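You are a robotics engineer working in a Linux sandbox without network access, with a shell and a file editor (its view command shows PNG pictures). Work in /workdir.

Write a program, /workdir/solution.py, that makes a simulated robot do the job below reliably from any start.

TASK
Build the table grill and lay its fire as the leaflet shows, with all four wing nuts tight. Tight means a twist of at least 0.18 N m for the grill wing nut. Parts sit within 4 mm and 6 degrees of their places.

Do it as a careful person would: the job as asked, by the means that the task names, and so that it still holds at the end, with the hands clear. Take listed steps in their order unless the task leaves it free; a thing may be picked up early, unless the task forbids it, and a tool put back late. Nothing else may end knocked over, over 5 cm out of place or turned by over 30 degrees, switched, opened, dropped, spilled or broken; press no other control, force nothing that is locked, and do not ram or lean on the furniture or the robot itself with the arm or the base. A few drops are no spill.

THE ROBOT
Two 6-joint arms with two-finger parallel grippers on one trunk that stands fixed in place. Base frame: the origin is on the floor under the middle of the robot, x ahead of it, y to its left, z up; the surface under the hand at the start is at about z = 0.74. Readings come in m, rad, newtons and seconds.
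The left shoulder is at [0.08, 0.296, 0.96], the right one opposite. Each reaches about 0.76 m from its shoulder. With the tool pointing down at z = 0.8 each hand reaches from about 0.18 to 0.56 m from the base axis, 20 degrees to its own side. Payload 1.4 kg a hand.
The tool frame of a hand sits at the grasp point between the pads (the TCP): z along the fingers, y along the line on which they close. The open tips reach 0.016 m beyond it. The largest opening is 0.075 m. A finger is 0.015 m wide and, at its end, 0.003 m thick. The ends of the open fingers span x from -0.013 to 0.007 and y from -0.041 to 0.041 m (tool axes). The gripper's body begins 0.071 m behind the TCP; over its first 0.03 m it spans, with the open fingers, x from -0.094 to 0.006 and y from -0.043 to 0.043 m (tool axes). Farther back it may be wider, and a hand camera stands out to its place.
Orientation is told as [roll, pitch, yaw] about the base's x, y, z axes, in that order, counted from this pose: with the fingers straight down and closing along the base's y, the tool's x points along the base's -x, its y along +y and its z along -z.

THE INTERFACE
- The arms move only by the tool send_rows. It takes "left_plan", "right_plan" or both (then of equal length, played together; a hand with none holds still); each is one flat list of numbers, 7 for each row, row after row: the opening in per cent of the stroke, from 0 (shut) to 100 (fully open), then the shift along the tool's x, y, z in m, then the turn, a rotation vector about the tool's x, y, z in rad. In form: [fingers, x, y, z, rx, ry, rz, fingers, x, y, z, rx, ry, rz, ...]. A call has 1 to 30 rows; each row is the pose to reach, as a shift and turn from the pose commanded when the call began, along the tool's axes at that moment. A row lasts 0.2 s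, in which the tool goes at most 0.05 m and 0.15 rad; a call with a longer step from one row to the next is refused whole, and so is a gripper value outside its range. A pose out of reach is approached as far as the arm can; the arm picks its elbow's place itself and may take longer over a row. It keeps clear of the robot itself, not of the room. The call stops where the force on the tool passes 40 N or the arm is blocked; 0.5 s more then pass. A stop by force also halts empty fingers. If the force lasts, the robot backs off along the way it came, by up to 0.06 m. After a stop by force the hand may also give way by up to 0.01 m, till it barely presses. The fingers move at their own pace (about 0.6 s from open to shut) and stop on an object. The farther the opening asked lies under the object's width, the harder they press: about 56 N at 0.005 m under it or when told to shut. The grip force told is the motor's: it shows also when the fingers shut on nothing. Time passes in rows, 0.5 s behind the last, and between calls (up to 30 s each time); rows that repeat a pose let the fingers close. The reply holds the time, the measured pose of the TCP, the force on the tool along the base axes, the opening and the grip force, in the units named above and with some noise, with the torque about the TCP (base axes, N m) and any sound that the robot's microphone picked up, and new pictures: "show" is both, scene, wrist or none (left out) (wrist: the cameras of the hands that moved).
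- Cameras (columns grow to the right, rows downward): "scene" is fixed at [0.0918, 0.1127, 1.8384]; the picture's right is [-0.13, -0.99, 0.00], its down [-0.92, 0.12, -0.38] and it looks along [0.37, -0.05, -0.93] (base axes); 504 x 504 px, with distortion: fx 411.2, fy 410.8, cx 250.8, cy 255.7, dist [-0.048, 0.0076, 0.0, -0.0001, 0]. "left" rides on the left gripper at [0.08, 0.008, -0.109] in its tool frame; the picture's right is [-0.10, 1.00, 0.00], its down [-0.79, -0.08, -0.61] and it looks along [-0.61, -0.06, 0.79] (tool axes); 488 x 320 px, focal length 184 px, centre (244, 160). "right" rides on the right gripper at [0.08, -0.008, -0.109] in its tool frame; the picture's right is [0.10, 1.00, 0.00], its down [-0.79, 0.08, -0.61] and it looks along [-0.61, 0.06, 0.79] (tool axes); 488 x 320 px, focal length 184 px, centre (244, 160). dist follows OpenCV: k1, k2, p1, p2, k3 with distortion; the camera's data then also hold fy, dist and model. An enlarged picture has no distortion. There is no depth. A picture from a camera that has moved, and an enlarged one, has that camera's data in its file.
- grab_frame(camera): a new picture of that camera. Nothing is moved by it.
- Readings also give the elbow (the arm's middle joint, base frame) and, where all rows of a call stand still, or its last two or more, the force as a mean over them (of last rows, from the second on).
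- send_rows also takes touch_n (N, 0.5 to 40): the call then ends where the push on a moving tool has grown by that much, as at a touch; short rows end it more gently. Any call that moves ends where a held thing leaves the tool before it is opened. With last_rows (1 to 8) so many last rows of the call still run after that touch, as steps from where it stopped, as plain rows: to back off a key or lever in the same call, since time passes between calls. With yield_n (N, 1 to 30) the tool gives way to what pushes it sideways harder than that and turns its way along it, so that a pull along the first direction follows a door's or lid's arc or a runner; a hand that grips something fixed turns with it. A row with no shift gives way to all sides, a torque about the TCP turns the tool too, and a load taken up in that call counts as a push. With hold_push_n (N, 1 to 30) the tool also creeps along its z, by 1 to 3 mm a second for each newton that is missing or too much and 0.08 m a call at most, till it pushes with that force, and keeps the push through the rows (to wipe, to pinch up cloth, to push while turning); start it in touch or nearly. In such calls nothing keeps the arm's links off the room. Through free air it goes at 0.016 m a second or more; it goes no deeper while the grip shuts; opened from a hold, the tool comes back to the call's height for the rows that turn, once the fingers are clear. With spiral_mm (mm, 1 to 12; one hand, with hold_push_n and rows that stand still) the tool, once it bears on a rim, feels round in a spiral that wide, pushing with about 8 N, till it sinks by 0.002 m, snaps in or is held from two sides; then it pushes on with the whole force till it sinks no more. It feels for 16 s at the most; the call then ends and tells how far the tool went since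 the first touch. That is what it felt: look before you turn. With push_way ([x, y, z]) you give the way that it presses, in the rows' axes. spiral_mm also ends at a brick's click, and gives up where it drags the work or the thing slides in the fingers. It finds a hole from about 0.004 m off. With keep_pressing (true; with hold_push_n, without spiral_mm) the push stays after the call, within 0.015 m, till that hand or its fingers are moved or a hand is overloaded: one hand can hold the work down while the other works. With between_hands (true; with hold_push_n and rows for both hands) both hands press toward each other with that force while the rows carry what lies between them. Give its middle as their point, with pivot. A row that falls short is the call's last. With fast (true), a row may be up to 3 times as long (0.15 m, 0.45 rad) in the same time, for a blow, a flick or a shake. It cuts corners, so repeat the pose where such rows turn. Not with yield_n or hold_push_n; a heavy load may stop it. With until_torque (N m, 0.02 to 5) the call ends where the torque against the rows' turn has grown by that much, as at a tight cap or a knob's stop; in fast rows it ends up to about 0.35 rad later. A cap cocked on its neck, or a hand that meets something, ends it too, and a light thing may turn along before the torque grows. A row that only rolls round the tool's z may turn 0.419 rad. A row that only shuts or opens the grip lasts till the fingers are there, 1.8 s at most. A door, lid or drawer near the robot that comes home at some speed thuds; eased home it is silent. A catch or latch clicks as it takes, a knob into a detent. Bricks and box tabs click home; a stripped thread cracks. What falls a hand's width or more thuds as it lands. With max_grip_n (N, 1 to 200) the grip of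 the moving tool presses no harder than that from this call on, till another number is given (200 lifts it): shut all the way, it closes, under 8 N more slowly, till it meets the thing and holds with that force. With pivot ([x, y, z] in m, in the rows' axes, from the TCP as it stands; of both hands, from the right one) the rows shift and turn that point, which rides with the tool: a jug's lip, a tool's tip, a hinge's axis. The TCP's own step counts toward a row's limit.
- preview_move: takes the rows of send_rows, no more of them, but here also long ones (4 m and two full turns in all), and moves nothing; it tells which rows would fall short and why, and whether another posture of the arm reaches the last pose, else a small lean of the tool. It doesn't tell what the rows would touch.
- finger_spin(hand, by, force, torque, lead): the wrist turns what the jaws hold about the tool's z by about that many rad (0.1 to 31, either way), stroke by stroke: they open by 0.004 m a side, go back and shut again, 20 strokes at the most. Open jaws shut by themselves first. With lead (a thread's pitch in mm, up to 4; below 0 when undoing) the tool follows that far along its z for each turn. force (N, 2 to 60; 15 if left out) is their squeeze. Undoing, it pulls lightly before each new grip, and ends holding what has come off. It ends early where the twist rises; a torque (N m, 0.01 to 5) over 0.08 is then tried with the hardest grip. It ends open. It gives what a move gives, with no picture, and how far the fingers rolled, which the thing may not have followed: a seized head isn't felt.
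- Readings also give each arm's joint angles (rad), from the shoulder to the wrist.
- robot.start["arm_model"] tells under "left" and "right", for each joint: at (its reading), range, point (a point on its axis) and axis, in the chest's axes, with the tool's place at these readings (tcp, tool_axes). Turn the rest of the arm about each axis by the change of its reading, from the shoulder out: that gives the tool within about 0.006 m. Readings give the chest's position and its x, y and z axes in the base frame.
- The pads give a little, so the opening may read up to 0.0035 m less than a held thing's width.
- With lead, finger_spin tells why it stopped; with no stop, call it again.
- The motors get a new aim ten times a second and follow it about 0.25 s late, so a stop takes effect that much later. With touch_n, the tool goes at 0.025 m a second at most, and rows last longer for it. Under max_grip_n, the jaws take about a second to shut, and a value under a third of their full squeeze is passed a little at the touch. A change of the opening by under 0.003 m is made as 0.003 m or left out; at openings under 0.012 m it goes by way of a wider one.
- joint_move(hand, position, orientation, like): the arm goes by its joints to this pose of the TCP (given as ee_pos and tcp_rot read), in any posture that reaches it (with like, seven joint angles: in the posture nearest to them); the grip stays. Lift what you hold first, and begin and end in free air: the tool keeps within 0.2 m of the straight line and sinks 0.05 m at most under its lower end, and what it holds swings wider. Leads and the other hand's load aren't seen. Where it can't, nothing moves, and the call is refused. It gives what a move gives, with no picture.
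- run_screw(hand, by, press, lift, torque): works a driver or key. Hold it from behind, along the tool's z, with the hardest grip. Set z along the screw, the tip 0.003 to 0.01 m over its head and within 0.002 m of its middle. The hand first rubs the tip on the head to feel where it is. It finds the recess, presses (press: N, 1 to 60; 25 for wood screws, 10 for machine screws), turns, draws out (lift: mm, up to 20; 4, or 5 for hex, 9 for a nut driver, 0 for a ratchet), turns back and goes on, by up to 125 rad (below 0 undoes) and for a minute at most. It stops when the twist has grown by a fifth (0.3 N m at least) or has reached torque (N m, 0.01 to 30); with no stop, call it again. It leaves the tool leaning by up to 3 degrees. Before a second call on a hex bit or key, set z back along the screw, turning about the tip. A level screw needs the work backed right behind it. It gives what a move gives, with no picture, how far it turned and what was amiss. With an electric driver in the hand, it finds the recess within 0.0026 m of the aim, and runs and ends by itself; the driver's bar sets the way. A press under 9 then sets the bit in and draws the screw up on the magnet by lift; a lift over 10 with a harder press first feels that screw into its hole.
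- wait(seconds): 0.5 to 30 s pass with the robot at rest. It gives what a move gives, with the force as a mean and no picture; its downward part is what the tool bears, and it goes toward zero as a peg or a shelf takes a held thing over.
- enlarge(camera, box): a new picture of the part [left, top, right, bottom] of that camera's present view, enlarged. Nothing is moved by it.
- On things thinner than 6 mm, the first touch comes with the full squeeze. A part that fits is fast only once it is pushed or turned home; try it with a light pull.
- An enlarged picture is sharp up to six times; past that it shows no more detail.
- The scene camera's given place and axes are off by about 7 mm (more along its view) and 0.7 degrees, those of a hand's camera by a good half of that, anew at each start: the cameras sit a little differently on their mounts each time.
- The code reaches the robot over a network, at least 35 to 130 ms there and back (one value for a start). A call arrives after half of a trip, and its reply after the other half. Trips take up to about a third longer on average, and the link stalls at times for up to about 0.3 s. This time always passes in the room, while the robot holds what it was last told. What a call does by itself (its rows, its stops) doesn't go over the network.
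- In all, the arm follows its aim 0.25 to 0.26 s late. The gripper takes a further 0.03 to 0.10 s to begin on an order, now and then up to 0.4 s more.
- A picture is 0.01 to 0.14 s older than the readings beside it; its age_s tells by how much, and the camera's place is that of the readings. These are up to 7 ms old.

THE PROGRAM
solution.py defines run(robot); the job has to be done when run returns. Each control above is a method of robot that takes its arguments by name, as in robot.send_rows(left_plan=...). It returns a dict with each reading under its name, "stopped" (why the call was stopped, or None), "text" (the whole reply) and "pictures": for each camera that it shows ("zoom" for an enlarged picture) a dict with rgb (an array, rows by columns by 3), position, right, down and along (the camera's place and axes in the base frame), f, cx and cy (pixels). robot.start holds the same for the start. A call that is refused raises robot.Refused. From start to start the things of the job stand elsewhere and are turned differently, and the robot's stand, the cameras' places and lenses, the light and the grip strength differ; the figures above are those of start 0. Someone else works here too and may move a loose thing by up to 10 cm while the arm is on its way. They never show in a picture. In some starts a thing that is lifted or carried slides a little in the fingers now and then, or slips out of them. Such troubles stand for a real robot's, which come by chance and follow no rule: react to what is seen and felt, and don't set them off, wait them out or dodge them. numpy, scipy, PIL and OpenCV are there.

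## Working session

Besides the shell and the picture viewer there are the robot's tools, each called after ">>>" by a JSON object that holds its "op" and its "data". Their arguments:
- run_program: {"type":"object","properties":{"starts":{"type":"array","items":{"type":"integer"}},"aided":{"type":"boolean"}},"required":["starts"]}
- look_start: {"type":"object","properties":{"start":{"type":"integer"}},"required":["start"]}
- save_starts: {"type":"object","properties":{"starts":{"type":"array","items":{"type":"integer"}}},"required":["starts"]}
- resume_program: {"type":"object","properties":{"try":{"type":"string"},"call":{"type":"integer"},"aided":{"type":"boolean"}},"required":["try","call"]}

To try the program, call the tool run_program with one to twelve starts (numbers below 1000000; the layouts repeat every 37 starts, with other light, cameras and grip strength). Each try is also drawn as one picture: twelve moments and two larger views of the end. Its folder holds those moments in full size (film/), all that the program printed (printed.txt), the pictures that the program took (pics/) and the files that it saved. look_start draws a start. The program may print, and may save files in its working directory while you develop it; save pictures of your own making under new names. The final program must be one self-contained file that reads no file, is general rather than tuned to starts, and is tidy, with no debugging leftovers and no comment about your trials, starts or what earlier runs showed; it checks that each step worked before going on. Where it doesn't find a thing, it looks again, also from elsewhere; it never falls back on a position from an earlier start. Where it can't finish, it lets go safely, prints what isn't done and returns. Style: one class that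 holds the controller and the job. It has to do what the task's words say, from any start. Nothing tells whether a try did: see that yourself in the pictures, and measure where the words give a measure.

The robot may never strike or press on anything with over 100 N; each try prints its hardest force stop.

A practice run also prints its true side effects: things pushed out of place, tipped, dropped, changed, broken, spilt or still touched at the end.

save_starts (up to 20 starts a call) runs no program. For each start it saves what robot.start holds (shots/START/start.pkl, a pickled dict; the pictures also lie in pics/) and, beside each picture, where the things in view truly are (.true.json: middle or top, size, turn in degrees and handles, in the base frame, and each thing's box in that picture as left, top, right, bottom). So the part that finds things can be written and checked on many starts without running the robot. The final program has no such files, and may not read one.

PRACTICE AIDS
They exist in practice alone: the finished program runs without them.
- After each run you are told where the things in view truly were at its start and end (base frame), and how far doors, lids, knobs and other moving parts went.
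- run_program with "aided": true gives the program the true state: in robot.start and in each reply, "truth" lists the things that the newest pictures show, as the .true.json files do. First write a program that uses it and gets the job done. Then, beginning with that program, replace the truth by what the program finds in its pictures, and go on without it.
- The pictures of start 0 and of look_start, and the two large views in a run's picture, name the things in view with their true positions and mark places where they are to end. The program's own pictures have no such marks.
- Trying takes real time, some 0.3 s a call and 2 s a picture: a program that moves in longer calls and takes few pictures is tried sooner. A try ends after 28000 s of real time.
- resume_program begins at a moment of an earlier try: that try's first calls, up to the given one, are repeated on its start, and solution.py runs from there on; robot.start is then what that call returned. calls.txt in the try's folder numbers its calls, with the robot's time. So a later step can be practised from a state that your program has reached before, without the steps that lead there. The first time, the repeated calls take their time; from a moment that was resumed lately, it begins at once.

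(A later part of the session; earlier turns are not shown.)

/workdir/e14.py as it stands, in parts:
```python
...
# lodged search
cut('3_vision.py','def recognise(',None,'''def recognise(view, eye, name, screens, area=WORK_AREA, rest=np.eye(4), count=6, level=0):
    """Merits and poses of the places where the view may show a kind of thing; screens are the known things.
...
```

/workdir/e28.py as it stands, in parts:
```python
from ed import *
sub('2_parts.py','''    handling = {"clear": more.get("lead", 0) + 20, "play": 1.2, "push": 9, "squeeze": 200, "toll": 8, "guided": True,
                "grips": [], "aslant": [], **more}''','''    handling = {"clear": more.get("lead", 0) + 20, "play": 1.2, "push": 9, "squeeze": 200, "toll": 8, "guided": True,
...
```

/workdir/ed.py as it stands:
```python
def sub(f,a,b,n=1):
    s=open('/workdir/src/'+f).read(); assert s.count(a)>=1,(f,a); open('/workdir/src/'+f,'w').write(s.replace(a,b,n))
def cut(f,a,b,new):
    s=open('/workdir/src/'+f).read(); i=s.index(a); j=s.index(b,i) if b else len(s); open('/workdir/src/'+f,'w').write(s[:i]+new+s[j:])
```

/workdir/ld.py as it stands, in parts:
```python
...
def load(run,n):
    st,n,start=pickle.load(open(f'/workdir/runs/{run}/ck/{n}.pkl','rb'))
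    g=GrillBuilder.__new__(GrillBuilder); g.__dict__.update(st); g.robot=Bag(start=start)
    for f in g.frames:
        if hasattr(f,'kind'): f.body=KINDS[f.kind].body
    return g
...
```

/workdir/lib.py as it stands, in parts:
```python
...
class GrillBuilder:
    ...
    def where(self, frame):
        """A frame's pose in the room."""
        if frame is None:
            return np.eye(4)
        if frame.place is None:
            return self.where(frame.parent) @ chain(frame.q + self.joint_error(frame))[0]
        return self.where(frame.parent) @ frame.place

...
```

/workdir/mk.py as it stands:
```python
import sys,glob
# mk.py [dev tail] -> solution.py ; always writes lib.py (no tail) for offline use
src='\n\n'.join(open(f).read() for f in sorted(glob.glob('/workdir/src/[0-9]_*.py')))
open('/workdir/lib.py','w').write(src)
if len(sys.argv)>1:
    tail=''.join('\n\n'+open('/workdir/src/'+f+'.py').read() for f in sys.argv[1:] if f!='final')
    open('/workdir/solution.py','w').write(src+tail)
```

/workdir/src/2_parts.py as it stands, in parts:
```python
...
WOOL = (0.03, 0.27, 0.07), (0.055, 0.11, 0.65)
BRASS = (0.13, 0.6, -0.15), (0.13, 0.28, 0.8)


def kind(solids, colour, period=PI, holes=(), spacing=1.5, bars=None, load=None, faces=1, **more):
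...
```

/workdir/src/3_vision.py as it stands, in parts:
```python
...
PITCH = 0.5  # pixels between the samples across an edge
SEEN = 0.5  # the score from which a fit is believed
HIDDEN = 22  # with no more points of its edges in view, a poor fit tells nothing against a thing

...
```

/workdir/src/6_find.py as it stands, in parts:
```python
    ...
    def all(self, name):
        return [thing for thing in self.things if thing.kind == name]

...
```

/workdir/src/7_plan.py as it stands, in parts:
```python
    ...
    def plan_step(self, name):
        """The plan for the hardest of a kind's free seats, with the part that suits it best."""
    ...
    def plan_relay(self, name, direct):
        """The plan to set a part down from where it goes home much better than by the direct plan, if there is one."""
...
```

```bash
cd /workdir && cat > e29.py <<'EOF'
from ed import *
sub('3_vision.py', 'SEEN = 0.5  # the score from which a fit is believed\n', '')
sub('2_parts.py', 'BRASS = (0.13, 0.6, -0.15), (0.13, 0.28, 0.8)\n', 'BRASS = (0.13, 0.6, -0.15), (0.13, 0.28, 0.8)\nSEEN = 0.5  # the score from which a fit to a picture is believed, unless a kind has its own\n')
EOF
python3 e29.py; python3 mk.py; cat src/8_work.py
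```

```text
    # ------------------------------------------------------------ taking and setting

    def approach(self, plan, heights):
        """Bring the fingers to a part by these heights, looking at it on the way."""
        arm, part = plan.arm, plan.part
        planned = self.where(part)
        self.open_to(arm, plan.opening)
        self.tried.append((arm, planned @ plan.take))
        self.travel(arm, above(planned @ plan.take, heights[0] + HOVER / 2))
        for height in (*heights, None):
            stand = part.parent if part.parent is not self.plate else None
            view = self.picture_of(arm.camera, self.corners(part, stand or part), 0.01 + (height or 0))
            if part.parent:
                self.measure(view, part.parent, least=0.45, wide=True)
            fit = self.examine(view, part)
            if fit.score < KINDS[part.kind].seen and len(fit.points) > HIDDEN:
                self.forget(part)
                raise RuntimeError(f"the {part.kind} is not where it was")
            if norm(self.corners(part) - apply(planned, part.body.box)).max() > 0.016 and height:
                raise RuntimeError(f"the {part.kind} lies elsewhere than planned")
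            if height is not None:
                tool = above(self.where(part) @ plan.take, height)
                self.move(arm, tool, 0.5 if height else 0.3)
            if height:
                self.settle(arm, tool, JAWS, 0.003 if height > 0.02 else 0.0018, 0.3)

    def close_in(self, arm, tool, within):
        """Bring the open fingers, which are round a part, exactly to their pose."""
        self.settle(arm, tool, JAWS, within, tries=3)
        self.settle(arm, tool, JAWS, 0.003, tries=3)
        if self.miss(arm, tool, JAWS, 0.7) > 0.004:
            raise RuntimeError(f"the {arm.name} hand does not get into place")

    def grasp(self, plan, squeeze):
        arm, part = plan.arm, plan.part
        plan.origin = self.where(part)
        self.close_in(arm, plan.origin @ plan.take, 0.0014)
        actual = inv(self.where(arm.tool)) @ plan.origin
        self.set_fingers(arm, 0, max_grip_n=squeeze)
        wedge = 0.03 * norm(rotvec(inv(plan.take) @ plan.hold))
        if not max(plan.width - 0.0045, 0.0008) < arm.width < plan.width + wedge + 0.003:
            self.unsettle(part, arm.camera)
            raise RuntimeError(f"the fingers missed the {part.kind}")
        # The pads centre the part and square it up; along them it stays where it was.
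        slide = unstep(pose(-PAD) @ actual @ plan.hold @ pose(PAD)) * (1, 0, 1, 0, 1, 0)
        place = pose(PAD) @ step(slide) @ pose(-PAD) @ inv(plan.hold)
        self.put(part, arm.tool, place, spread_of((1.2, 0.6, 1), (40, 60, 25)), inv(place) @ pose(PAD))
        arm.held, arm.plan, arm.empty_bias = part, plan, arm.bias

    def draw_up(self, arm, level, forces):
        """Draw the held part up its stand, with one of these forces after the other, till the tool is at a level."""
        start = self.where(arm.tool)
        for force in forces:
            self.move(arm, raised(start, level - start[2, 3]), 0.25, learn=0, force=force)
            if self.where(arm.tool)[2, 3] > level - 0.001:
                return
        raise RuntimeError(f"the {arm.held.kind} sticks in its stand")

    def take(self, plan):
        """Grip a part and lift it.

        One that is taken aslant from a stand would jam there, so it is held lightly and pressed upright till it is
        nearly out.
        """
        arm, part, squeeze = plan.arm, plan.part, KINDS[plan.part.kind].squeeze
        stood = part.parent not in (None, self.plate)
        across = self.where(part)[:3, 1] * np.sign((plan.take - plan.hold)[1, 2].round(3))
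        lightly = stood and across.any()
        self.approach(plan, (0.022, 0.0) if plan.opening > plan.width + 0.015 else (0.026, 0.014, 0.0))
        self.grasp(plan, 15 if lightly else squeeze)
        part.seat, level = None, self.where(arm.tool)[2, 3]
        if lightly:
            upright = across * min(0.18 * self.reply[f"{arm.name}_grip_force"], 4)
            self.draw_up(arm, level + 0.015, [UP * 0.4 * n + upright * (1 + 0.4 * np.sin(2 * n)) for n in range(20)])
            self.drive(arm, [arm.joints.q], learn=0)
            self.set_fingers(arm, 0, max_grip_n=squeeze)
        if stood:
            self.draw_up(arm, level + 0.025, [UP * (1 + 1.5 * n) + across * 0.5 * n * (n % 2) for n in range(14)])
        for _ in range(3 if stood else 1):
            self.withdraw(arm, 0.02 if stood else HOVER, learn=0.8)
            if abs(self.reply[f"{arm.name}_ft_torque"][2]) < 0.3:  # a twist shows that one end is still caught
                break
        self.see_held(self.picture_of(arm.camera, self.corners(part)), arm)

    def see_held(self, view, arm):
        """Measure the part in an arm's fingers, in which it may have swung round or slid down. Gives the fit."""
        part, slid = arm.held, arm.width < arm.plan.width - 0.0045
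        fit = self.examine(view, part)
        if slid or fit.score < 0.45 and len(fit.points) > HIDDEN:
            places = [pose(PAD, (0, swing, 0)) @ pose(-PAD) @ part.place for swing in np.arange(-5, 6) * 0.25]
            places += [part.place @ flat(0, 0, -drop) for drop in np.arange(0.005, part.body.high[2] / 2, 0.005)]
            fit.score, arm.plan.width = self.best_of(view, part, places, spread_of(2, 60)).score, arm.width
        return fit

    def drag(self, plan):
        """Draw a part over the table with the shut fingers behind one of its upper edges, and find it again."""
        arm, part = plan.arm, plan.part
        self.approach(plan, (0.006,))
        tool, way = raised(part.place @ plan.take, -HOOK), plan.shift / norm(plan.shift)
        goal = pose(plan.shift + way * HOOK / 2) @ tool
        stopped = self.move(arm, tool, 0.15, learn=0, force=-UP * plan.press / 2)
        for pull in (0.5, 2, 4):
            if not stopped and (goal - self.where(arm.tool))[:3, 3] @ way > 0.008:
                stopped = self.move(arm, goal, 0.15, learn=0, force=way * pull + (0.4 * way - UP) * plan.press)
        self.drive(arm, [arm.joints.q], learn=0)
        before, part.place = part.place, flat(*(self.where(arm.tool) - tool)[:2, 3], 0) @ part.place
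        self.withdraw(arm, 0.03)
        self.forget(part, False)
        self.search([part.kind], True)
        if any(norm((other.place - before)[:2, 3]) < 0.004 for other in self.loose(part.kind)):
            raise RuntimeError(f"the {part.kind} does not follow the fingers")

    def withdraw(self, arm, height=0.04, learn=0.3):
        """Lift the hand or, if it is caught, draw it back along its fingers."""
        tool = self.where(arm.tool)
        if self.move(arm, self.lifted(arm, tool, tool[2, 3] + height), 0.35, learn=learn):
            self.move(arm, tool @ pose((0, 0, -height)), 0.2, learn=0)

    def steer(self, arm, seat, shift):
        """The tool's pose at which the held part has this shift from its seat."""
        return pose(shift) @ self.goal(arm.held.kind, seat) @ inv(arm.held.place)

    def sight(self, arm, seat):
        """Measure the held part and what it is to meet in one view. Tells whether the grill was seen."""
        part = arm.held
        view = self.picture_of(arm.camera, self.corners(part, self.plate))
        fit = self.see_held(view, arm)
        seen = self.measure(view, self.plate, least=0.45, wide=True).score > 0.45
        seen |= any([self.measure(view, guide).score > 0.6 for guide in self.guides(part.kind, seat)])
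        # The shield's own hand sees it only on edge.
        for camera in (self.arms[arm.side > 0].camera, self.scene) if part.kind == "shield" else ():
            view = self.picture_of(camera, self.corners(part, self.plate), 0.015, zoom=5)
            if self.measure(view, self.plate, least=0.45, wide=True).score > 0.45:
                if self.see_held(view, arm).score > SEEN:
                    return seen
        if fit.score < 0.4 and len(fit.points) > HIDDEN:
            raise RuntimeError(f"the {part.kind} is not seen in the fingers")
        return seen

    def offset(self, arm, seat):
        """The held part's step from its seat, in the axes of the room."""
        goal, actual = self.goal(arm.held.kind, seat), self.where(arm.held)
        return np.r_[(actual - goal)[:3, 3], rotvec(actual @ inv(goal))]

    def hover(self, plan, shift):
        """Line the held part up at this shift from its seat."""
        arm, part = plan.arm, plan.part
        foot = apply(part.place, part.body.box[:4])
        self.move(arm, self.steer(arm, plan.seat, shift), speed=0.3)
        for _ in range(2):
            self.sight(arm, plan.seat)
            tool = self.steer(arm, plan.seat, shift)
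            if self.settle(arm, tool, foot, KINDS[part.kind].play * MM, 0.3, 3):
                break
            if self.miss(arm, tool, foot, 0.3) > 0.007:
                raise RuntimeError(f"the {part.kind} is caught over its place")

    def lower(self, plan, shift, speed=0.1):
        """Lower the held part toward this shift from its seat. Gives the step from the seat that is then seen."""
        self.move(plan.arm, self.steer(plan.arm, plan.seat, shift), speed, learn=0)
        swing = plan.part.body.high[:2].max() * np.array([60, 350, 60])  # a long part gives way where it lands
        self.doubt(plan.part, spread_of((0.2, 0, 0.2), swing), inv(plan.part.place) @ pose(PAD))
        self.sight(plan.arm, plan.seat)
        return self.offset(plan.arm, plan.seat)

    def enter(self, plan):
        """Bring the held part into what guides it; each try that lands beside it teaches the next its aim.

        A leg that lands on its socket's rim also shows by how much its distance from the camera is misjudged.
        """
        part, this = plan.part, KINDS[plan.part.kind]
        lead = touch = this.lead * MM
        aside, error, foot = np.zeros(2), np.zeros(3), this.body.box[:4]
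        for attempt in range(10):
            self.hover(plan, error + (*aside, touch + 0.004 + 0.02 * this.body.high[0]))
            offset = self.lower(plan, error + (*aside, touch - this.push * MM))
            off = apply(inv(pose(error) @ self.goal(part.kind, plan.seat)) @ self.where(part), foot) - foot
            lined_up = abs(off[:, :2]).max() < this.play * MM
            inside = off[:, 2].max() < lead - 0.0022 or lined_up and off[:, 2].min() < lead - 0.003
            if inside and (this.guided or norm(offset[:2]) < 0.0015 + 0.0002 * attempt):
                return offset
            if offset[2] > lead + 0.012 and attempt:
                break
            touch = np.clip(offset[2], lead, lead + 0.004)
            dither = 0.0002 * min(attempt, 5) * np.array([np.cos(2.4 * attempt), np.sin(2.4 * attempt)])
            aside = np.clip(aside - 0.6 * (offset[:2] - error[:2] - dither), -0.003, 0.003)
            if attempt % 3 == 2 and this.body.high[0] > 0.06:
                self.unsettle(part, plan.arm.camera)
            if part.kind == "leg" and offset[2] < lead + 0.0025:
                ray = (self.where(part) - self.where(plan.arm.camera))[:3, 3]
                error = 0.8 * (offset[2] - lead) * ray / ray[2]
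        raise RuntimeError(f"the {part.kind} does not go in")

    def set_in(self, plan):
        """Carry the held part to its seat and set it down there."""
        arm, name = plan.arm, plan.part.kind
        clear, foot = UP * KINDS[name].clear * MM, apply(plan.part.place, plan.part.body.box[:4])
        self.tried.append((arm, self.goal(name, plan.seat) @ plan.hold))
        self.travel(arm, self.steer(arm, plan.seat, clear))
        if not self.sight(arm, plan.seat):
            self.find_plate()
            self.travel(arm, self.steer(arm, plan.seat, clear))
        self.settle(arm, self.steer(arm, plan.seat, clear), foot, 0.005, 0.3, 2)
        offset, rest = self.enter(plan), THREAD if name == "nut" else 0
        if offset[2] > rest + 0.02:
            offset = self.lower(plan, UP * (rest + 0.008), 0.2)
        within = 0.005 if name == "shield" else 0.0035 if KINDS[name].guided else 0.0026
        for depth, over in ((0.002, 0.0015), (0.007, 0.0015), (0.014, 0.002), (0.025, 0.003)):
            if offset[2] > rest + (over if KINDS[name].guided else 0.003) and norm(offset[:2]) < within:
                offset = self.lower(plan, UP * (rest - depth), 0.12)
        if abs(offset[2] - rest) > 0.003 or norm(offset[:2]) > within:
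            raise RuntimeError(f"the {name} does not go home")

    def let_go(self, arm, parent):
        """End any push and open the fingers; the part is then thought to stay on this parent where it is."""
        part = arm.held
        self.put(part, parent, inv(self.where(parent)) @ self.where(part), spread_of(1.2, (15, 15, 30)))
        arm.held, arm.bias = None, arm.empty_bias
        self.drive(arm, [arm.joints.q], learn=0)
        self.set_fingers(arm, arm.plan.release)

    def set_down(self, arm, spot, rest=np.eye(4)):
        """Put the held part down on a spot in this rest; from one that only leans, it tips upright."""
        part = arm.held
        self.travel(arm, raised(spot @ rest @ inv(part.place), 0.025))
        self.look(arm.camera, part)
        self.move(arm, raised(spot @ rest @ inv(part.place), -0.005), speed=0.15, learn=0)
        self.let_go(arm, None)
        found = part.place @ inv(rest)
        self.lay(part, flat(*found[:2, 3], spot[2, 3], yaw_of(found)) @ (rest if rest[2, 2] < 0.5 else np.eye(4)))
        self.withdraw(arm)

    def put_aside(self, arm):
        """Set the held part down on the free spot that its grip reaches best, or else where it was taken."""
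        part, cloud = arm.held, self.foreseen(arm.held)
        spots = [turn for spot in islice(self.free_spots(part), 100) for turn in turns_of(part.kind, spot)]
        for part.place in (part.place, inv(arm.plan.hold)):
            tools = np.reshape(spots, (-1, 4, 4)) @ inv(part.place)
            costs = self.strain(arm, tools, 0.025)
            for i in np.argsort(costs)[:300]:
                if costs[i] < np.inf and hand_clearance(tools[i], arm.plan.release, cloud) > 0.001:
                    return self.set_down(arm, spots[i])
        self.set_down(arm, arm.plan.origin)

    def leave(self, plan):
        """Let go of a part on its seat, and see that it sits there."""
        arm, part = plan.arm, plan.part
        self.let_go(arm, self.plate)
        part.seat, part.turned, part.tight = plan.seat, 0.0, False
        part.place = flat(*part.place[:2, 3], plan.seat[2, 3] + THREAD * (part.kind == "nut"), yaw_of(part.place))
        self.withdraw(arm)
        if not self.sitting(arm, [part]):
            self.inspect([part])

    def sitting(self, arm, parts):
        """Those of these parts that a hand's camera clearly sees on their seats."""
        view = self.picture_of(arm.camera, self.corners(*parts, self.plate))
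        self.measure(view, self.plate, least=0.45, wide=True)
        for part in parts:
            part.score = self.examine(view, part).score
        return [part for part in parts if part.score > 0.62 and not self.astray(part)]

    def astray(self, part):
        """Whether a part is farther from its seat than it may be, with a margin for the error of seeing."""
        goals, weights = [self.goal(part.kind, part.seat)], np.ones(3)
        if not KINDS[part.kind].guided:
            grate, weights = self.all("grate")[0], np.array([1, 1, 0.5])
            goals = [base @ part.seat for base in (self.where(self.plate), self.where(grate) @ inv(grate.seat))]
        for goal in goals:
            off = inv(goal) @ self.where(part)
            moves = apply(off, part.body.box) - part.body.box
            shift, turn = moves.mean(0), rotvec(off) * (1, 1, part.kind not in ("nut", "lighter"))
            if part.kind == "nut":
                shift[2] = max(shift[2] - THREAD, 0)
            if norm(shift * weights) > 0.0032 or norm(turn) > 0.085 or np.ptp(moves[:, 2]) > 0.0036:
                return True
        return False

    def inspect(self, parts):
        """Look at seated parts from above; one that is off its seat, or gone, counts as loose again."""
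        for distance in (0.22, 0.27):
            arm = parts and self.visit(self.corners(*parts).mean(0), distance)
            if arm:
                good = self.sitting(arm, parts)
                parts = [part for part in parts if part not in good]
        for part in parts:
            if part.score < 0.45:
                self.forget(part)
            elif self.astray(part):
                part.seat = None
            else:
                continue
            raise RuntimeError(f"the {part.kind} does not sit in its place")

    # ------------------------------------------------------------ the wing nuts

    def widest_stroke(self, nut):
        """The arm, the tilt and the first and last yaw with which a hand can turn a nut farthest."""
        centre, cloud, choices = apply(self.where(nut), NUT_GRIP), self.cloud(nut), []
        cloud = cloud[cloud[:, 2] > centre[2] - 0.008]
        for arm in self.arms:
            yaws = np.arctan2(*(centre - arm.foot[:3, 3])[1::-1]) + np.arange(2.4, -2.4, -0.1)
            for tilt in np.arange(0, 0.7, 0.11):
                tools = np.array([tool_pose(centre, yaw, tilt) @ pose(-PAD) for yaw in yaws])
                reached = (leeway(self.posture(arm, tools)) > 0.04) & (leeway(self.posture(arm, raised(tools, 0.02))) > 0)
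                free = [fits and hand_clearance(tool, 0.046, cloud) > 0.004 for fits, tool in zip(reached, tools)]
                for first, last in np.flatnonzero(np.diff([False, *free, False])).reshape(-1, 2):
                    span = yaws[first] - yaws[last - 1]
                    spare = max(span - 3.5, 0) / 2
                    choices.append((min(span, 3.5) - tilt, arm, tilt, yaws[first] - spare, yaws[last - 1] + spare))
        if not choices:
            raise RuntimeError("a wing nut cannot be reached")
        return max(choices, key=lambda choice: choice[0])[1:]

    def twist(self, arm, nut, tilt, first, last, lift=0.0, speed=1.0, **options):
        """Turn the tool about a nut's stud from one yaw to another."""
        centre = apply(self.where(nut), NUT_GRIP) + UP * lift
        tools = [tool_pose(centre, yaw, tilt) @ pose(-PAD) for yaw in np.linspace(first, last, 25)[1:]]
        return self.drive(arm, self.posture(arm, np.array(tools)), speed, learn=0, **options)

    def hand_yaw(self, arm, near):
        T = self.where(arm.tool)
        return near + wrap(np.arctan2(-T[0, 1], T[1, 1]) - near)

    def find_wings(self, arm, nut):
        """See how a nut stands on its stud."""
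        view = self.picture_of(arm.camera, self.corners(nut), 0.045)
        self.measure(view, self.plate, least=0.45)
        self.put(nut, self.plate, flat(*nut.place[:3, 3], yaw_of(nut.place)), spread_of(0.8, (10, 10, 80)))
        if self.examine(view, nut, False).score < SEEN:
            self.withdraw(arm, 0.025)
            self.inspect([nut])
            raise RuntimeError("a wing nut was lost from sight")

    def stroke(self, arm, nut, tilt, first, last):
        """Turn the gripped nut on. Tells whether it has come tight."""
        quick = nut.turned + first - last < TURNS - 2
        stopped = self.twist(arm, nut, tilt, first, last, -0.001, 2.8 if quick else 0.8, fast=quick, until_torque=0.22)
        for _ in range(8 if stopped else 0):
            yaw = self.hand_yaw(arm, (first + last) / 2)
            if yaw < last + 0.05:
                break
            self.twist(arm, nut, tilt, yaw, yaw - 0.12, speed=0.4)
            if self.reply[f"{arm.name}_ft_torque"][2] > TIGHT:
                return True
        return False

    def tighten(self, nut):
        """Turn a nut down its thread, stroke by stroke, till it bears the twist."""
        arm, tilt, top, bottom = self.widest_stroke(nut)
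        yaw = None
        for _ in range(70):
            # The pads take the hub or the wings' tips, whichever lets the stroke begin sooner.
            wings = yaw_of(self.where(nut))
            quarters = np.floor((top + 0.2 - wings) / (PI / 2))
            first = min(wings + quarters * PI / 2, top)
            last = max(bottom, first - PI if top - first < 0.5 else top - 0.15 - PI)
            arm.opening = 0.048
            if yaw is None:
                self.travel(arm, raised(tool_pose(apply(self.where(nut), NUT_GRIP), first, tilt) @ pose(-PAD), 0.02))
            else:
                self.twist(arm, nut, tilt, yaw, first, 0.003, 2.8, fast=True)
            self.find_wings(arm, nut)
            grip = tool_pose(apply(self.where(nut), NUT_GRIP), first, tilt) @ pose(-PAD)
            if yaw is None:
                self.settle(arm, raised(grip, 0.02), JAWS, 0.003, 0.3)
            self.move(arm, grip, speed=0.4)
            self.close_in(arm, grip, 0.0024 if nut.turned else 0.0014)
            self.set_fingers(arm, 0, max_grip_n=200)
            first = self.hand_yaw(arm, first)
            tight = self.stroke(arm, nut, tilt, first, last)
            yaw = self.hand_yaw(arm, (first + last) / 2)
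            nut.turned += first - yaw
            nut.place = nut.place @ flat(0, 0, (yaw - first) / (2 * PI) * MM, yaw - first)
            arm.opening = 0.048
            self.drive(arm, [arm.joints.q], learn=0)
            if tight:
                self.withdraw(arm, 0.025)
                self.find_wings(arm, nut)
                if nut.place[2, 3] < nut.seat[2, 3] + 0.002:
                    nut.tight = True
                    return
                yaw = None
        raise RuntimeError("a wing nut does not come tight")

    # ------------------------------------------------------------ the job

    def prepare(self):
        """Find the things and learn the errors of the arms and the cameras."""
        self.survey(list(self.missing()))
        self.search(["plate"], sweeps=2)
        if not self.plate:
            raise RuntimeError("the foot plate is not found")
        for arm in self.arms:
            self.calibrate(arm)
        for stand in self.all("leg stand") + self.all("shield stand"):
            self.scan(stand.place[:2, 3], list(self.missing()))
        self.search(list(self.missing()))

    def find_pockets(self, bowl):
        """See from near by on which side the bowl has its pockets."""
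        arm = self.visit(self.where(bowl)[:3, 3], 0.25) or self.visit(self.where(bowl)[:3, 3], 0.32)
        view = self.picture_of(arm.camera if arm else self.scene, self.corners(bowl), 0.03)
        self.measure(view, bowl, wide=True)
        if self.best_of(view, bowl, [bowl.place, bowl.place @ flat(0, 0, 0, PI)], np.zeros(6)).score < SEEN:
            self.forget(bowl)
            raise RuntimeError("the bowl is not where it was")

    def give_up_on(self, name):
        """Forget the loose parts of a kind, to find them anew."""
        for part in self.due(name):
            self.forget(part)
        raise RuntimeError(f"no grip brings the {name} to its place")

    def mount(self, plan):
        """Take a part and put it in its place, trying anew from above if it does not go in."""
        self.take(plan)
        for left in range(10 if plan.part.kind == "shield" else 3)[::-1]:
            try:
                self.set_in(plan)
                break
            except RuntimeError:
                if not (left and plan.arm.held):
                    raise
                self.withdraw(plan.arm, KINDS[plan.part.kind].clear * MM - 0.01)
        self.leave(plan)

    def make_room(self):
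        """Move a part that could not be gripped with the grill standing beside it. Tells whether there was one."""
        near = [part for name in ORDER[3:-1] for part in self.loose(name)
                if self.drags < 6 and norm((part.place - self.plate.place)[:2, 3]) < 0.21]
        for part in near:
            if not self.plan(part, [part.place], 0, limit=3, others=self.foreseen(part)):
                plan = self.plan(part, [part.place], 0, limit=3)
                drag = not plan and self.distance(part.place[:3, 3]) < 0.45 and self.plan_drag(part)
                self.drags += bool(plan or drag)
                if plan:
                    self.take(plan)
                    self.put_aside(plan.arm)
                elif drag:
                    self.drag(drag)
                if plan or drag:
                    return True
        return False

    def shift_on(self, name):
        """Bring a loose part to its place or, where no grip does that well, to one from where it goes better."""
        if name == "bowl":
            self.find_pockets(self.loose(name)[0])
        for part in self.loose(name):
            if part.parent is None and part.place[2, 2] < 0.5 and len(KINDS[name].rolls) > 1:
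                self.face_up(part)
        plan = self.plan_step(name)
        relay = self.plan_relay(name, plan)
        if not (plan or relay):
            relay = next(filter(None, map(self.plan_turn, self.due(name))), None)
        handy = any(way.cost < 18 - 10 * self.where(way.part)[2, 2] + 2 * self.drags for way in (plan, relay) if way)
        hard = [part for part in self.due(name) if part.parent is None and not handy]
        drag = next(filter(None, map(self.plan_drag, hard)), None)
        if drag:
            self.drags += 1
            self.drag(drag)
        elif relay:
            self.take(relay)
            self.set_down(relay.arm, relay.spot, relay.rest)
        elif plan:
            self.mount(plan)
            self.drags = 0
        else:
            self.give_up_on(name)

    def advance(self, name):
        """Do the next piece of work in the step for a kind of part. Tells whether the step is done."""
        seated = [part for part in self.all(name) if part.seat is not None]
        slack = [part for part in seated if name == "nut" and not part.tight]
        if slack:
            self.tighten(slack[0])
        elif len(seated) == len(KINDS[name].seats):
            self.inspect(self.all("log") + seated if name == "lighter" else [])
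            return True
        elif not self.loose(name):
            self.search([other for other in self.missing() if other.startswith(name)], True, 2)
            if not self.loose(name):
                self.phantoms = []
                raise RuntimeError(f"the {name} is not found")
        elif seated or name != "leg" or not self.make_room():
            self.shift_on(name)
            self.tried = []
        return False

    def recover(self):
        """After a trouble: free the hands, lift them clear, and look for what has gone astray."""
        for arm in self.arms:
            if arm.held:
                self.withdraw(arm, 0.02)
                self.put_aside(arm)
            elif not arm.parked:
                self.set_fingers(arm, max(arm.opening, arm.width + 0.01))
                self.withdraw(arm, 0.03)
        self.search([name for name, _ in self.clues], True)

    def build(self):
        """Work through the leaflet. Gives the steps that are not done."""
        left, troubles, troubled, ready = ORDER, 0, False, False
        for _ in range(150):
            try:
                if troubled:
                    self.recover()
                troubled = False
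                if not ready:
                    self.prepare()
                    ready = True
                # A step whose part has left its seat again is taken up anew.
                undone = [name for name in ORDER if name in left or self.loose(name) or name in self.missing()]
                if self.advance(undone[0]):
                    left, troubles = undone[1:], 0
            except (RuntimeError, ValueError, self.robot.Refused) as trouble:
                print(f"Trouble: {trouble}")
                troubles, troubled = troubles + 1, True
            if not left or troubles > 12:
                break
        return left

    def finish(self):
        """Set down what a hand may still hold, and take both hands clear."""
        for arm, action in product(self.arms, (self.put_aside, self.park)):
            try:
                if arm.held or action == self.park:
                    action(arm)
            except (RuntimeError, ValueError, self.robot.Refused) as trouble:
                print(f"Trouble: {trouble}")


def run(robot):
    builder = GrillBuilder(robot)
    left = builder.build()
    builder.finish()
    print(f"Not done: {', '.join(left)}." if left else "The grill is built and its fire is laid.")
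```

```bash
cd /workdir && cat src/7_plan.py; cat t27.py; cat ld.py
```

```text
    # ------------------------------------------------------------ planning

    def loose(self, name):
        return [part for part in self.all(name) if part.seat is None]

    def due(self, name):
        """The loose parts of a kind that may be taken next; any that lie on the grill come first."""
        back, size = inv(self.plate.place), self.plate.body.high[:2]
        loose = self.loose(name)
        return [part for part in loose if (abs(apply(back, self.corners(part)))[:, :2] < size).all(1).any()] or loose

    def seats(self, name):
        """The free seats of a kind of part as poses on the foot plate, each in all the turns that will do."""
        base = self.all("bowl")[0].seat @ flat(0, 0, -0.026) if name == "shield" else np.eye(4)
        taken = [part.seat for part in self.all(name) if part.seat is not None]
        spots = [base @ pose(np.array(spot) * MM) for spot in KINDS[name].seats]
        spots = [spot for spot in spots if all(norm((spot - other)[:3, 3]) > 0.01 for other in taken)]
        if name == "bowl" and spots:  # its pockets go to the back unless the arms can hardly work there
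            back, front = sorted(turns_of("plate", spots[0]), key=lambda spot: -(self.plate.place @ spot)[0, 1])
            spots = [back if self.shield_cost(back) < self.shield_cost(front) + 4 else front]
        return [turns_of(name, spot) for spot in spots]

    def guides(self, name, seat):
        """The parts that decide where exactly a seat is."""
        if name in ("bowl", "handle", "nut"):
            reach = 0.2 if name == "bowl" else 0.06
            return [leg for leg in self.all("leg") if norm((leg.seat - seat)[:2, 3]) < reach]
        return self.all({"pan": "", "leg": "", "log": "grate", "lighter": "grate"}.get(name, "bowl"))

    def goal(self, name, seat):
        """A seat's pose in the room; it follows its guides, though only halfway if the part lies loose on them."""
        guides, shift = self.guides(name, seat), np.eye(4)
        if name in ("bowl", "handle", "nut"):
            due, found = [np.array([apply(getattr(leg, field), STUD_TIP) for leg in guides]) * (1, 1, 0)
                          for field in ("seat", "place")]
            arms = due - due.mean(0)
            yaw = np.cross(arms, found - found.mean(0))[:, 2].sum() / max((arms ** 2).sum(), 1e-9)
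            shift = flat(*found.mean(0), yaw) @ pose(-due.mean(0))
        elif guides:
            shift = step(unstep(guides[0].place @ inv(guides[0].seat)) * (1 if KINDS[name].guided else 0.5))
        return self.where(self.plate) @ shift @ seat

    def strain(self, arm, tools, lift):
        """What it costs to work at these tool poses; infinite if they, or the poses above, are out of reach."""
        room = np.minimum(leeway(self.posture(arm, tools)), leeway(self.posture(arm, above(tools, lift))))
        sight = PAD - arm.mount[:3, 3]
        tilt, slant = [np.arccos((-tools[..., 2, :3] @ way).clip(-1, 1)) for way in (UP, sight / norm(sight))]
        cost = (tilt / 0.6) ** 2 + 4 * (slant - 0.7).clip(0) ** 2 + 5 * (0.25 - room).clip(0)
        return np.where((room > 0.035) & (tilt < 1.15), cost, np.inf)

    @staticmethod
    def best_opening(tool, width, cloud, lift):
        """The most room that the open hand has on its way down to a pose, and the opening that gives it."""
        choices = []
        for opening in np.minimum(width + np.array([0.02, 0.013, 0.008]), STROKE):
            room = 0.006
            for height in np.linspace(0, lift, 4):
                if room > 0:
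                    room = min(room, hand_clearance(above(tool, height), opening, cloud, far=0.006))
            choices.append((room, opening))
            if room > 0.0055:
                break
        return max(choices)

    def plan(self, part, goals, lift, start=None, limit=np.inf, checks=150, known=None, others=None):
        """The cheapest way to take a part and bring it to one of these poses with one grip, if there is one."""
        start = self.where(part) if start is None else start
        grips = grips_of(part.kind, bool(start[2, 2] < 0.95))
        downward = np.maximum(grips[0][:, :, 2] @ start[2], grips[1][:, :, 2] @ goals[0][2]) < -0.4
        takes, holds, widths, costs = [column[downward] for column in grips]
        picks, places = start @ takes, np.array(goals)[:, None] @ holds
        totals = np.array([costs + self.distrust(arm, picks) + self.strain(arm, picks, HOVER)
                           + self.distrust(arm, places) + 1.5 * self.strain(arm, places, lift) for arm in self.arms])
        others = self.cloud(part) if others is None else others
        best, known = None, {} if known is None else known
        checks += len(known)

        def room(tool, width, at, height):
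            key = tuple(np.r_[tool.ravel(), width].round(4))
            if key not in known:
                near = others[norm(others - tool[:3, 3]) < 0.26]
                known[key] = self.best_opening(tool, width, np.vstack([near, apply(at, part.body.cloud)]), height)
            return known[key]

        for index in np.argsort(totals, axis=None):
            side, goal, grip = np.unravel_index(index, totals.shape)
            cost = totals[side, goal, grip]
            if cost >= limit or len(known) > checks:
                break
            first, opening = room(picks[grip], widths[grip], start, HOVER)
            if first > 0.001:
                second, release = room(places[goal, grip], widths[grip], goals[goal], lift)
                cost += 300 * ((0.005 - np.array([first, second])).clip(0)).sum()
                if second > 0.001 and cost < limit:
                    limit, best = cost, Bag(arm=self.arms[side], part=part, goal=goal, take=takes[grip], cost=cost,
                                            hold=holds[grip], width=widths[grip], opening=opening, release=release)
        return best

    def foreseen(self, part):
        """Points on the things besides a part, and on the grill as it will stand."""
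        grill = [apply(self.where(self.plate) @ pose(np.array(seat) * MM), KINDS[name].body.cloud)
                 for name in ("leg", "bowl", "handle", "nut") for seat in KINDS[name].seats]
        return np.vstack([self.cloud(part), *grill])

    def distrust(self, arm, tools):
        """The cost of these tool poses for being like the ones that have led to trouble."""
        return sum(2 * np.exp(-((tools - tool) ** 2 * (5, 5, 5, 1000)).sum((-1, -2)))
                   for other, tool in self.tried if other is arm)

    def shield_cost(self, seat):
        """What it costs to bring the wind shield to the pockets of a bowl on this seat."""
        goal = self.goal("bowl", seat) @ pose(np.subtract(KINDS["shield"].seats[0], KINDS["bowl"].seats[0]) * MM)
        plans = [self.plan(part, turns_of("shield", goal), 0.04) for part in self.all("shield")]
        return sum(plan.cost if plan else 99 for plan in plans)

    def plan_step(self, name):
        """The plan for the hardest of a kind's free seats, with the part that suits it best."""
        plans = []
        for seats in self.seats(name):
            goals, best = [self.goal(name, seat) for seat in seats], None
            for part in self.due(name):
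                best = self.plan(part, goals, KINDS[name].clear * MM, limit=best.cost if best else np.inf) or best
            if best:
                best.seat = seats[best.goal]
                plans.append(best)
        return max(plans, key=lambda plan: plan.cost, default=None)

    def free_spots(self, part):
        """Upright poses for a part with room round them, the handiest first. The grate may lie across the bowl."""
        if part.kind == "grate":
            yield from (self.where(self.all("bowl")[0]) @ flat(x, 0, 0.045, PI / 2) for x in (0, 0.025, -0.025))
        points = np.mgrid[0.24:0.56:0.02, -0.4:0.5:0.02].reshape(2, -1).T
        inside = np.minimum(points - np.min(self.sites, 0), np.max(self.sites, 0) - points).min(1)
        points = points[inside > 0.3 * part.body.high[0]]
        cloud, used = self.cloud(part), []
        for point in points[np.argsort(norm((points - (0.34, 0)) * (1.5, 1)))]:
            if all(norm(point - other) > 0.05 for other in used):
                near = cloud[norm(cloud[:, :2] - point) < 0.18] * (1, 1, 0) + (0, 0, TABLE + 0.002)
                for yaw in np.arange(0, KINDS[part.kind].period - 0.01, PI / 6):
                    spot = flat(*point, TABLE, yaw)
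                    if (abs(apply(inv(spot), near))[:, :2] - part.body.high[:2]).max(1).min(initial=1) > 0.02:
                        used.append(point)
                        yield spot

    def plan_relay(self, name, direct):
        """The plan to set a part down from where it goes home much better than by the direct plan, if there is one."""
        seats = turns_of(name, direct.seat) if direct else sum(self.seats(name), [])
        goals = [self.goal(name, seat) for seat in seats]
        best, limit = None, direct.cost - 1.5 if direct else np.inf
        for part in self.due(name) if limit > 0.5 and name != "shield" else ():
            known = {}
            self.plan(part, [self.where(part)], 0, checks=400, known=known)
            free = any(room > 0.001 for room, _ in known.values()) or self.where(part)[2, 2] < 0.9
            for spot in islice(self.free_spots(part), 72 if free else 0):
                spots = turns_of(name, spot)
                first = len(known) < 800 and self.plan(part, spots, 0.025, None, limit / 0.3, 30, known)
                rest = first and limit - 0.3 * first.cost
                second = first and self.plan(part, goals, KINDS[name].clear * MM, spot, rest, 30, known)
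                if second:
                    best, limit = first, second.cost + 0.3 * first.cost - 0.3
                    best.spot, best.rest = spots[first.goal], np.eye(4)
        return best

    def plan_turn(self, part):
        """The plan to set a fallen part down so that it tips upright or else lies handier for that, if there is one.

        A nut goes on a handle, since the hand can lean farther up there.
        """
        rest = max(rests_of(part.kind), key=lambda rest: rest[2, :3] @ self.where(part)[2, :3])
        if rest[2, 2] > 0.95 or not self.plan(part, [self.where(part)], 0):
            return None
        lean, known = leaning(part.body, rest), {}
        points = [apply(self.where(handle), handle.body.high * UP) for handle in self.all("handle") if part.kind == "nut"]
        points += list(dict.fromkeys(tuple(spot[:3, 3]) for spot in self.free_spots(part)))[:25]
        spots = np.array([[flat(*point, yaw) for yaw in np.arange(12) * PI / 6] for point in points])
        for end, frames in product((lean, rest), spots):
            goals = (np.vstack(spots[:2]) if part.kind == "nut" else frames) @ lean
            if end is rest:
                frames = [frame for frame in frames if self.plan(part, goals, 0.025, frame @ rest, 17, 30, known)]
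            plan = len(frames) and self.plan(part, frames @ end, 0.025, None, 18, 60, known)
            if plan:
                plan.spot, plan.rest = frames[plan.goal], end
                return plan
        return None

    def face_up(self, part):
        """Of the faces that a fallen part may as well stand on, settle on that to which it is turned most easily."""
        goals = [flat(*part.place[:2, 3], TABLE, yaw) for yaw in np.arange(12) * PI / 6]
        plans = [self.plan(part, goals, 0.025, part.place @ roll, checks=40) for roll in KINDS[part.kind].rolls]
        roll = KINDS[part.kind].rolls[np.argmin([plan.cost if plan else np.inf for plan in plans])]
        self.lay(part, part.place @ roll)

    @staticmethod
    def topples(part, way):
        """Whether a part is a handle on its edge, which falls flat when its top is drawn this way."""
        return part.kind == "handle" and abs(part.place[:3, 2] @ way) > 0.96

    def shifts(self, part, way):
        """Ever longer shifts of a part with their costs, if any makes it easier to grip, nearer or more free."""
        others = self.cloud(part, *self.all("trunk")) * (1, 1, 0) + (0, 0, TABLE + 0.003)
        fixed = self.cloud(*(thing for thing in self.things if thing.kind in ORDER and not thing.parent))
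        shifts, rooms, costs = np.outer(np.arange(9) * 0.01, way), [], []
        for shift in shifts:
            moved = pose(shift) @ part.place
            if costs and clearance(part.body, apply(inv(moved), fixed)) < 0.003:
                break
            rooms.append(max(clearance(part.body, apply(inv(moved), others)), 0))
            bumps = sum(room < min(rooms[0], 0.002) for room in rooms)
            remote = max(self.distance(moved[:3, 3]) - 0.44, 0) + 3 * max(0.25 - moved[0, 3], 0)
            grip = self.plan(part, [moved], 0, moved, 14, 40)
            costs.append(40 * (remote - rooms[-1]) + 4 * norm(shift) + 0.8 * bumps + (grip.cost if grip else 14) / 2)
        if self.topples(part, way) and len(costs) > 3:
            costs[3] -= 10
        costs = np.where(np.less(costs, costs[0] - 0.3), costs, np.inf)
        return list(zip(costs, shifts)) if costs.min() < np.inf else []

    def hooks(self, part, way):
        """Arms and tool poses from which the shut fingers draw a part a way, with their costs and how they ride up.

        Steep fingers behind a square upper edge on the part's middle line are best; pressing on its top is worst.
        """
        start, choices = self.where(part), []
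        points = apply(start, part.body.cloud)
        tops = points[points[:, 2] > points[:, 2].max() - 0.001]
        gaps, behind, solid = [-depth_in(part.body.planes, apply(inv(start), probes - 0.002 * UP))
                               for probes in (tops - HOOK * way, tops - 0.014 * way, [tops.mean(0)])]
        free = (np.minimum(gaps, behind) > 0.0045) & (not self.topples(part, way))
        tips = tops[free] - HOOK * way
        tips = np.array([tops.mean(0), *(tips[norm(tips - tip) < 0.009].mean(0) for tip in tips[::4])])
        hooked = np.arange(len(tips)) > 0
        tolls = (np.r_[3 if solid < 0.009 else np.inf, 500 * (HOOK - gaps[free][::4])]
                 + 2 * abs(np.cross(tips - points.mean(0), way)[:, 2]) / part.body.high[:2].max())
        for arm, lean, roll in product(self.arms, np.arange(12) * 0.1, np.arange(8) * PI / 4):
            for heading in np.arctan2(*(start - arm.foot)[1::-1, 3]), PI:
                turn = pointing(heading, lean, roll)
                tools = np.tile(turn, (len(tips), 1, 1))
                tools[:, :3, 3] += tips - np.outer(hooked, way) * ((apply(turn, FINGER_ENDS) @ way).max() - 0.002)
                room = np.minimum(leeway(self.posture(arm, tools)), leeway(self.posture(arm, raised(tools, 0.03))))
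                rides = np.where(hooked, riding(turn, way), 1)
                costs = tolls + 2 * rides ** 2 + lean ** 2 + 3 * (0.25 - room).clip(0) + self.distrust(arm, tools)
                reached = sorted(np.flatnonzero((room > 0.035) & (costs < np.inf)), key=costs.item)
                choices += [(costs[i], arm, tools[i], rides[i]) for i in {*reached[:4:3], *reached[-1:]}]
        return sorted(choices, key=lambda choice: choice[0])

    def plan_drag(self, part):
        """The arm, the tool's pose at a part (in its frame) and the shift with which to draw it to a handier place."""
        others, best = self.cloud(part), Bag(cost=np.inf)
        others = others[norm(others - self.where(part)[:3, 3]) < 0.35]
        for way in np.c_[ring(1.0), np.zeros(16)]:
            shifts = self.shifts(part, way)
            for toll, arm, tool, ride in self.hooks(part, way) if shifts else ():
                low = raised(tool, -HOOK * (1 - ride))
                for cost, shift in shifts if toll + min(cost for cost, _ in shifts) < best.cost else ():
                    moved = pose(shift * 1.1) @ low if shift.any() else above(tool, 0.03)
                    if leeway(self.posture(arm, moved)) < 0.03 or hand_clearance(moved, 0, others, far=0.003) < 0.002:
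                        break
                    if toll + cost < best.cost:
                        best = Bag(cost=toll + cost, arm=arm, part=part, take=inv(part.place) @ tool, shift=shift,
                                   opening=0, press=ride * min(4 + 170 * part.body.high[:2].min(), 12))
        return best if best.cost < np.inf else None
# offline planner on layouts
from lib import *
import pickle,sys,time,os
np.set_printoptions(precision=0,suppress=True,linewidth=200)
def state(s):
    class R: start=pickle.load(open(f'shots/{s}/start.pkl','rb')); Refused=KeyError
    g=GrillBuilder(R); L=pickle.load(open(f'lay/{s}.pkl','rb'))
    ls=[T for k,T in L if k=='leg stand'][0]
    L=[(k,T) for k,T in L if k!='shield stand' and (k!='nut' or T[0,3]<.66)]+[('shield stand',flat(ls[0,3],ls[1,3]-.172,TABLE,PI/2))]
    for k,T in L:
        t=g.add_thing(k,None,T,np.zeros(6)); g.sites.append(T[:2,3])
        if KINDS[k].load:
            for sp in KINDS[k].load[2]: g.add_thing(KINDS[k].load[0],t,pose(np.array(sp)*MM),np.zeros(6))
    g.plate=g.all('plate')[0]
    return g
if __name__=='__main__':
  only=os.environ.get('ONLY')
  for s in map(int,sys.argv[1:]):
    g=state(s); S=f'{s}:'; t0=time.time()
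    for n in ORDER:
        S+=' '+n[:3]
        for k in range(len(KINDS[n].seats)):
            if not g.loose(n): S+=' ?'; continue
            p=None; nd=0
            for _ in range(7 if not only or n in only else 0):
                p=g.plan_step(n); r=g.plan_relay(n,p)
                hard=[] if r and r.cost<8+2*nd or p and p.cost<8+2*nd else g.loose(n)
                d=[x for x in (g.plan_drag(q) for q in hard if q.parent is None) if x]
                if r and not d: S+=' R%.0f'%r.cost+'^'*int(r.spot[2,3]>.75); r.part.parent=None; r.part.place=r.spot; continue
                if not d: break
                d=d[0]; nd+=1; S+=' %s%s'%(d.part.place[:2,3]*1000,'c%.0f'%r.cost if r else '')+' D%s%s'%(d.shift[:2]*1000,'%.0f'%np.degrees(np.arccos(-(d.part.place@d.take)[2,2]))); d.part.place=pose(d.shift)@d.part.place
            if not p:
                part=g.loose(n)[0]; seat=g.seats(n)[0][0]
                if not only or n in only: S+=' NONE'+str(g.where(part)[:2,3]*1000)
            else:
                part,seat=p.part,p.seat; S+=' %.0f'%p.cost; l=abs(rotvec(inv(p.hold)@p.take)[0])
                if l>.01: S+='L%.0f'%(l/.09)
                if n=='shield': S+=' x%.0f t%.0f'%(apply(p.hold,PAD)[0]*1000,np.degrees(np.arcsin(-p.hold[2,0])))
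            if n=='bowl' and (g.where(g.plate)@seat)[0,1]<0: S+='(near)'
            part.parent=g.plate; part.place=seat.copy(); part.seat=seat
    print(S,'%.0fs'%(time.time()-t0),flush=True)
import sys,pickle; sys.path.insert(0,'/workdir')
import importlib, numpy as np, subprocess
subprocess.run(['python3','/workdir/mk.py'],capture_output=True)
import lib
from lib import *
np.set_printoptions(precision=1,suppress=True,linewidth=200)
def load(run,n):
    st,n,start=pickle.load(open(f'/workdir/runs/{run}/ck/{n}.pkl','rb'))
    g=GrillBuilder.__new__(GrillBuilder); g.__dict__.update(st); g.robot=Bag(start=start)
    for f in g.frames:
        if hasattr(f,'kind'): f.body=KINDS[f.kind].body
    return g
import json,functools
@functools.cache
def zooms(run):
    import os
    p=sorted(int(f.split('_')[0]) for f in os.listdir(f'/workdir/runs/{run}/pics') if f.endswith('zoom.json'))
    return dict(zip((int(l.split()[0]) for l in open(f'/workdir/runs/{run}/calls.txt') if 'enlarge' in l),p))
def tile(run,n):
    b=f'/workdir/runs/{run}/pics/%03d_zoom'%zooms(run)[n]; t=json.load(open(b+'.json')); t['rgb']=cv2.imread(b+'.png')[...,::-1]; return t
def view_at(g,run,n,arm):
    import os
    ts=[tile(run,n)]
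    while n-1 in zooms(run) and not os.path.exists(f'/workdir/runs/{run}/o/%04d.jpg'%(n-1)) and len(ts)<12: n-=1; ts.insert(0,tile(run,n))
    v=lib.view_of(ts); v.camera=arm.camera if arm else g.scene
    if arm: g.note_posture(arm,v.told@inv(arm.mount))
    return v
def overlay(view,fits,path):
    im=(255*(np.clip(view.rgb,0,255)/255.)**.7).astype(np.uint8)[...,::-1].copy()
    for f in fits:
        for p,w in zip(project(view,apply(f.T,f.points)),f.fits):
            cv2.circle(im,tuple((p*16).round().astype(int).tolist()),8,(0,255,0) if w>.3 else (255,0,255),-1,cv2.LINE_AA,4)
    cv2.imwrite(path,im)
```

```bash
cd /workdir && cat > t65.py <<'EOF'
from ld import *
import time
g=load('060_start27',1695)
for l in g.all('lighter'): print(g.where(l)[:3,3]*1000, g.where(l)[2,2], l.seat is not None)
t=time.time(); p=g.plan_step('lighter'); print(p and (p.cost,p.arm.name,np.degrees(np.arccos(-(g.where(p.part)@p.take)[2,2])),np.degrees(np.arccos(-(p.hold)[2,2]))),time.time()-t)
t=time.time(); r=g.plan_relay('lighter',p); print(r and (r.cost,r.arm.name,r.spot[:3,3]*1000),time.time()-t)
EOF
timeout 300 python3 t65.py; (timeout 500 python3 t27.py 0 5 8 & timeout 500 python3 t27.py 17 6 21; wait)
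```

```text
[ 650.5 -105.1  740. ] 0.9999999999806309 False
[451.  -12.4 774.4] 0.9999960178817344 True
None 0.7262861728668213
None 0.46659183502197266
17: pan 0 leg R4 0 R4 0 R4 0 R4 0 bow [753. 560.] D[-74. -31.]34 8L2 han 1 1 nut 2 1 1 1 gra [ 790. -172.] D[-80.   0.]57 [ 710. -172.] D[-74. -31.]34 R4 2 log R0 0 R0 0 R0 0 lig 0 R0 0 rac R0 0 shi 12L3 x0 t-22 49s
0: pan 0 leg R1 1 2 2 R3 0 bow 1 han 1 1 nut 3 1 1 1 gra 4 log 2 1 R0 0 lig 1 R0 0 rac 1 shi 8L1 x12 t-30 65s
6: pan 0 leg R4 2 R4 0 R4 0 R6 0 bow [714. 438.]c9 D[-74. -31.]23 R3 0 han 3 1 nut 4 2 1 1 gra R3 2 log R0 2 R0 1 [ 669. -333.]c8 D[-80.   0.]34 R1 0 lig 1 R0 0 rac R0 0 shi 16L3 x24 t-30 87s
21: pan 0 leg 1 1 2 2 bow R2 1 han 1 1 nut 1 1 1 1 gra R5 2 log R0 1 R0 0 R1 0 lig 0 R0 0 rac 1 shi 5 x20 t-37 28s
5: pan 0 leg 0 0 0 0 bow 0 han [ 194. -103.] D[ 21. -21.]23 [ 215. -124.] D[ 4. -9.]17 [ 219. -133.] D[ -0. -40.]17 R5 3 NONE[184.  93.] nut 1 1 1 ? gra R3 2 log 1 0 2 lig 0 0 rac 0 shi 0 x0 t8 169s
8: pan 0 leg 4 R4 1 R6 0 R9 0 bow 0 han 2 R1 1 nut 3 1 1 1 gra R6^ 2 log R0 1 R1 0 R0 0 lig R0 1 R0 0 rac 1 shi 19L3 x-12 t45 95s
```

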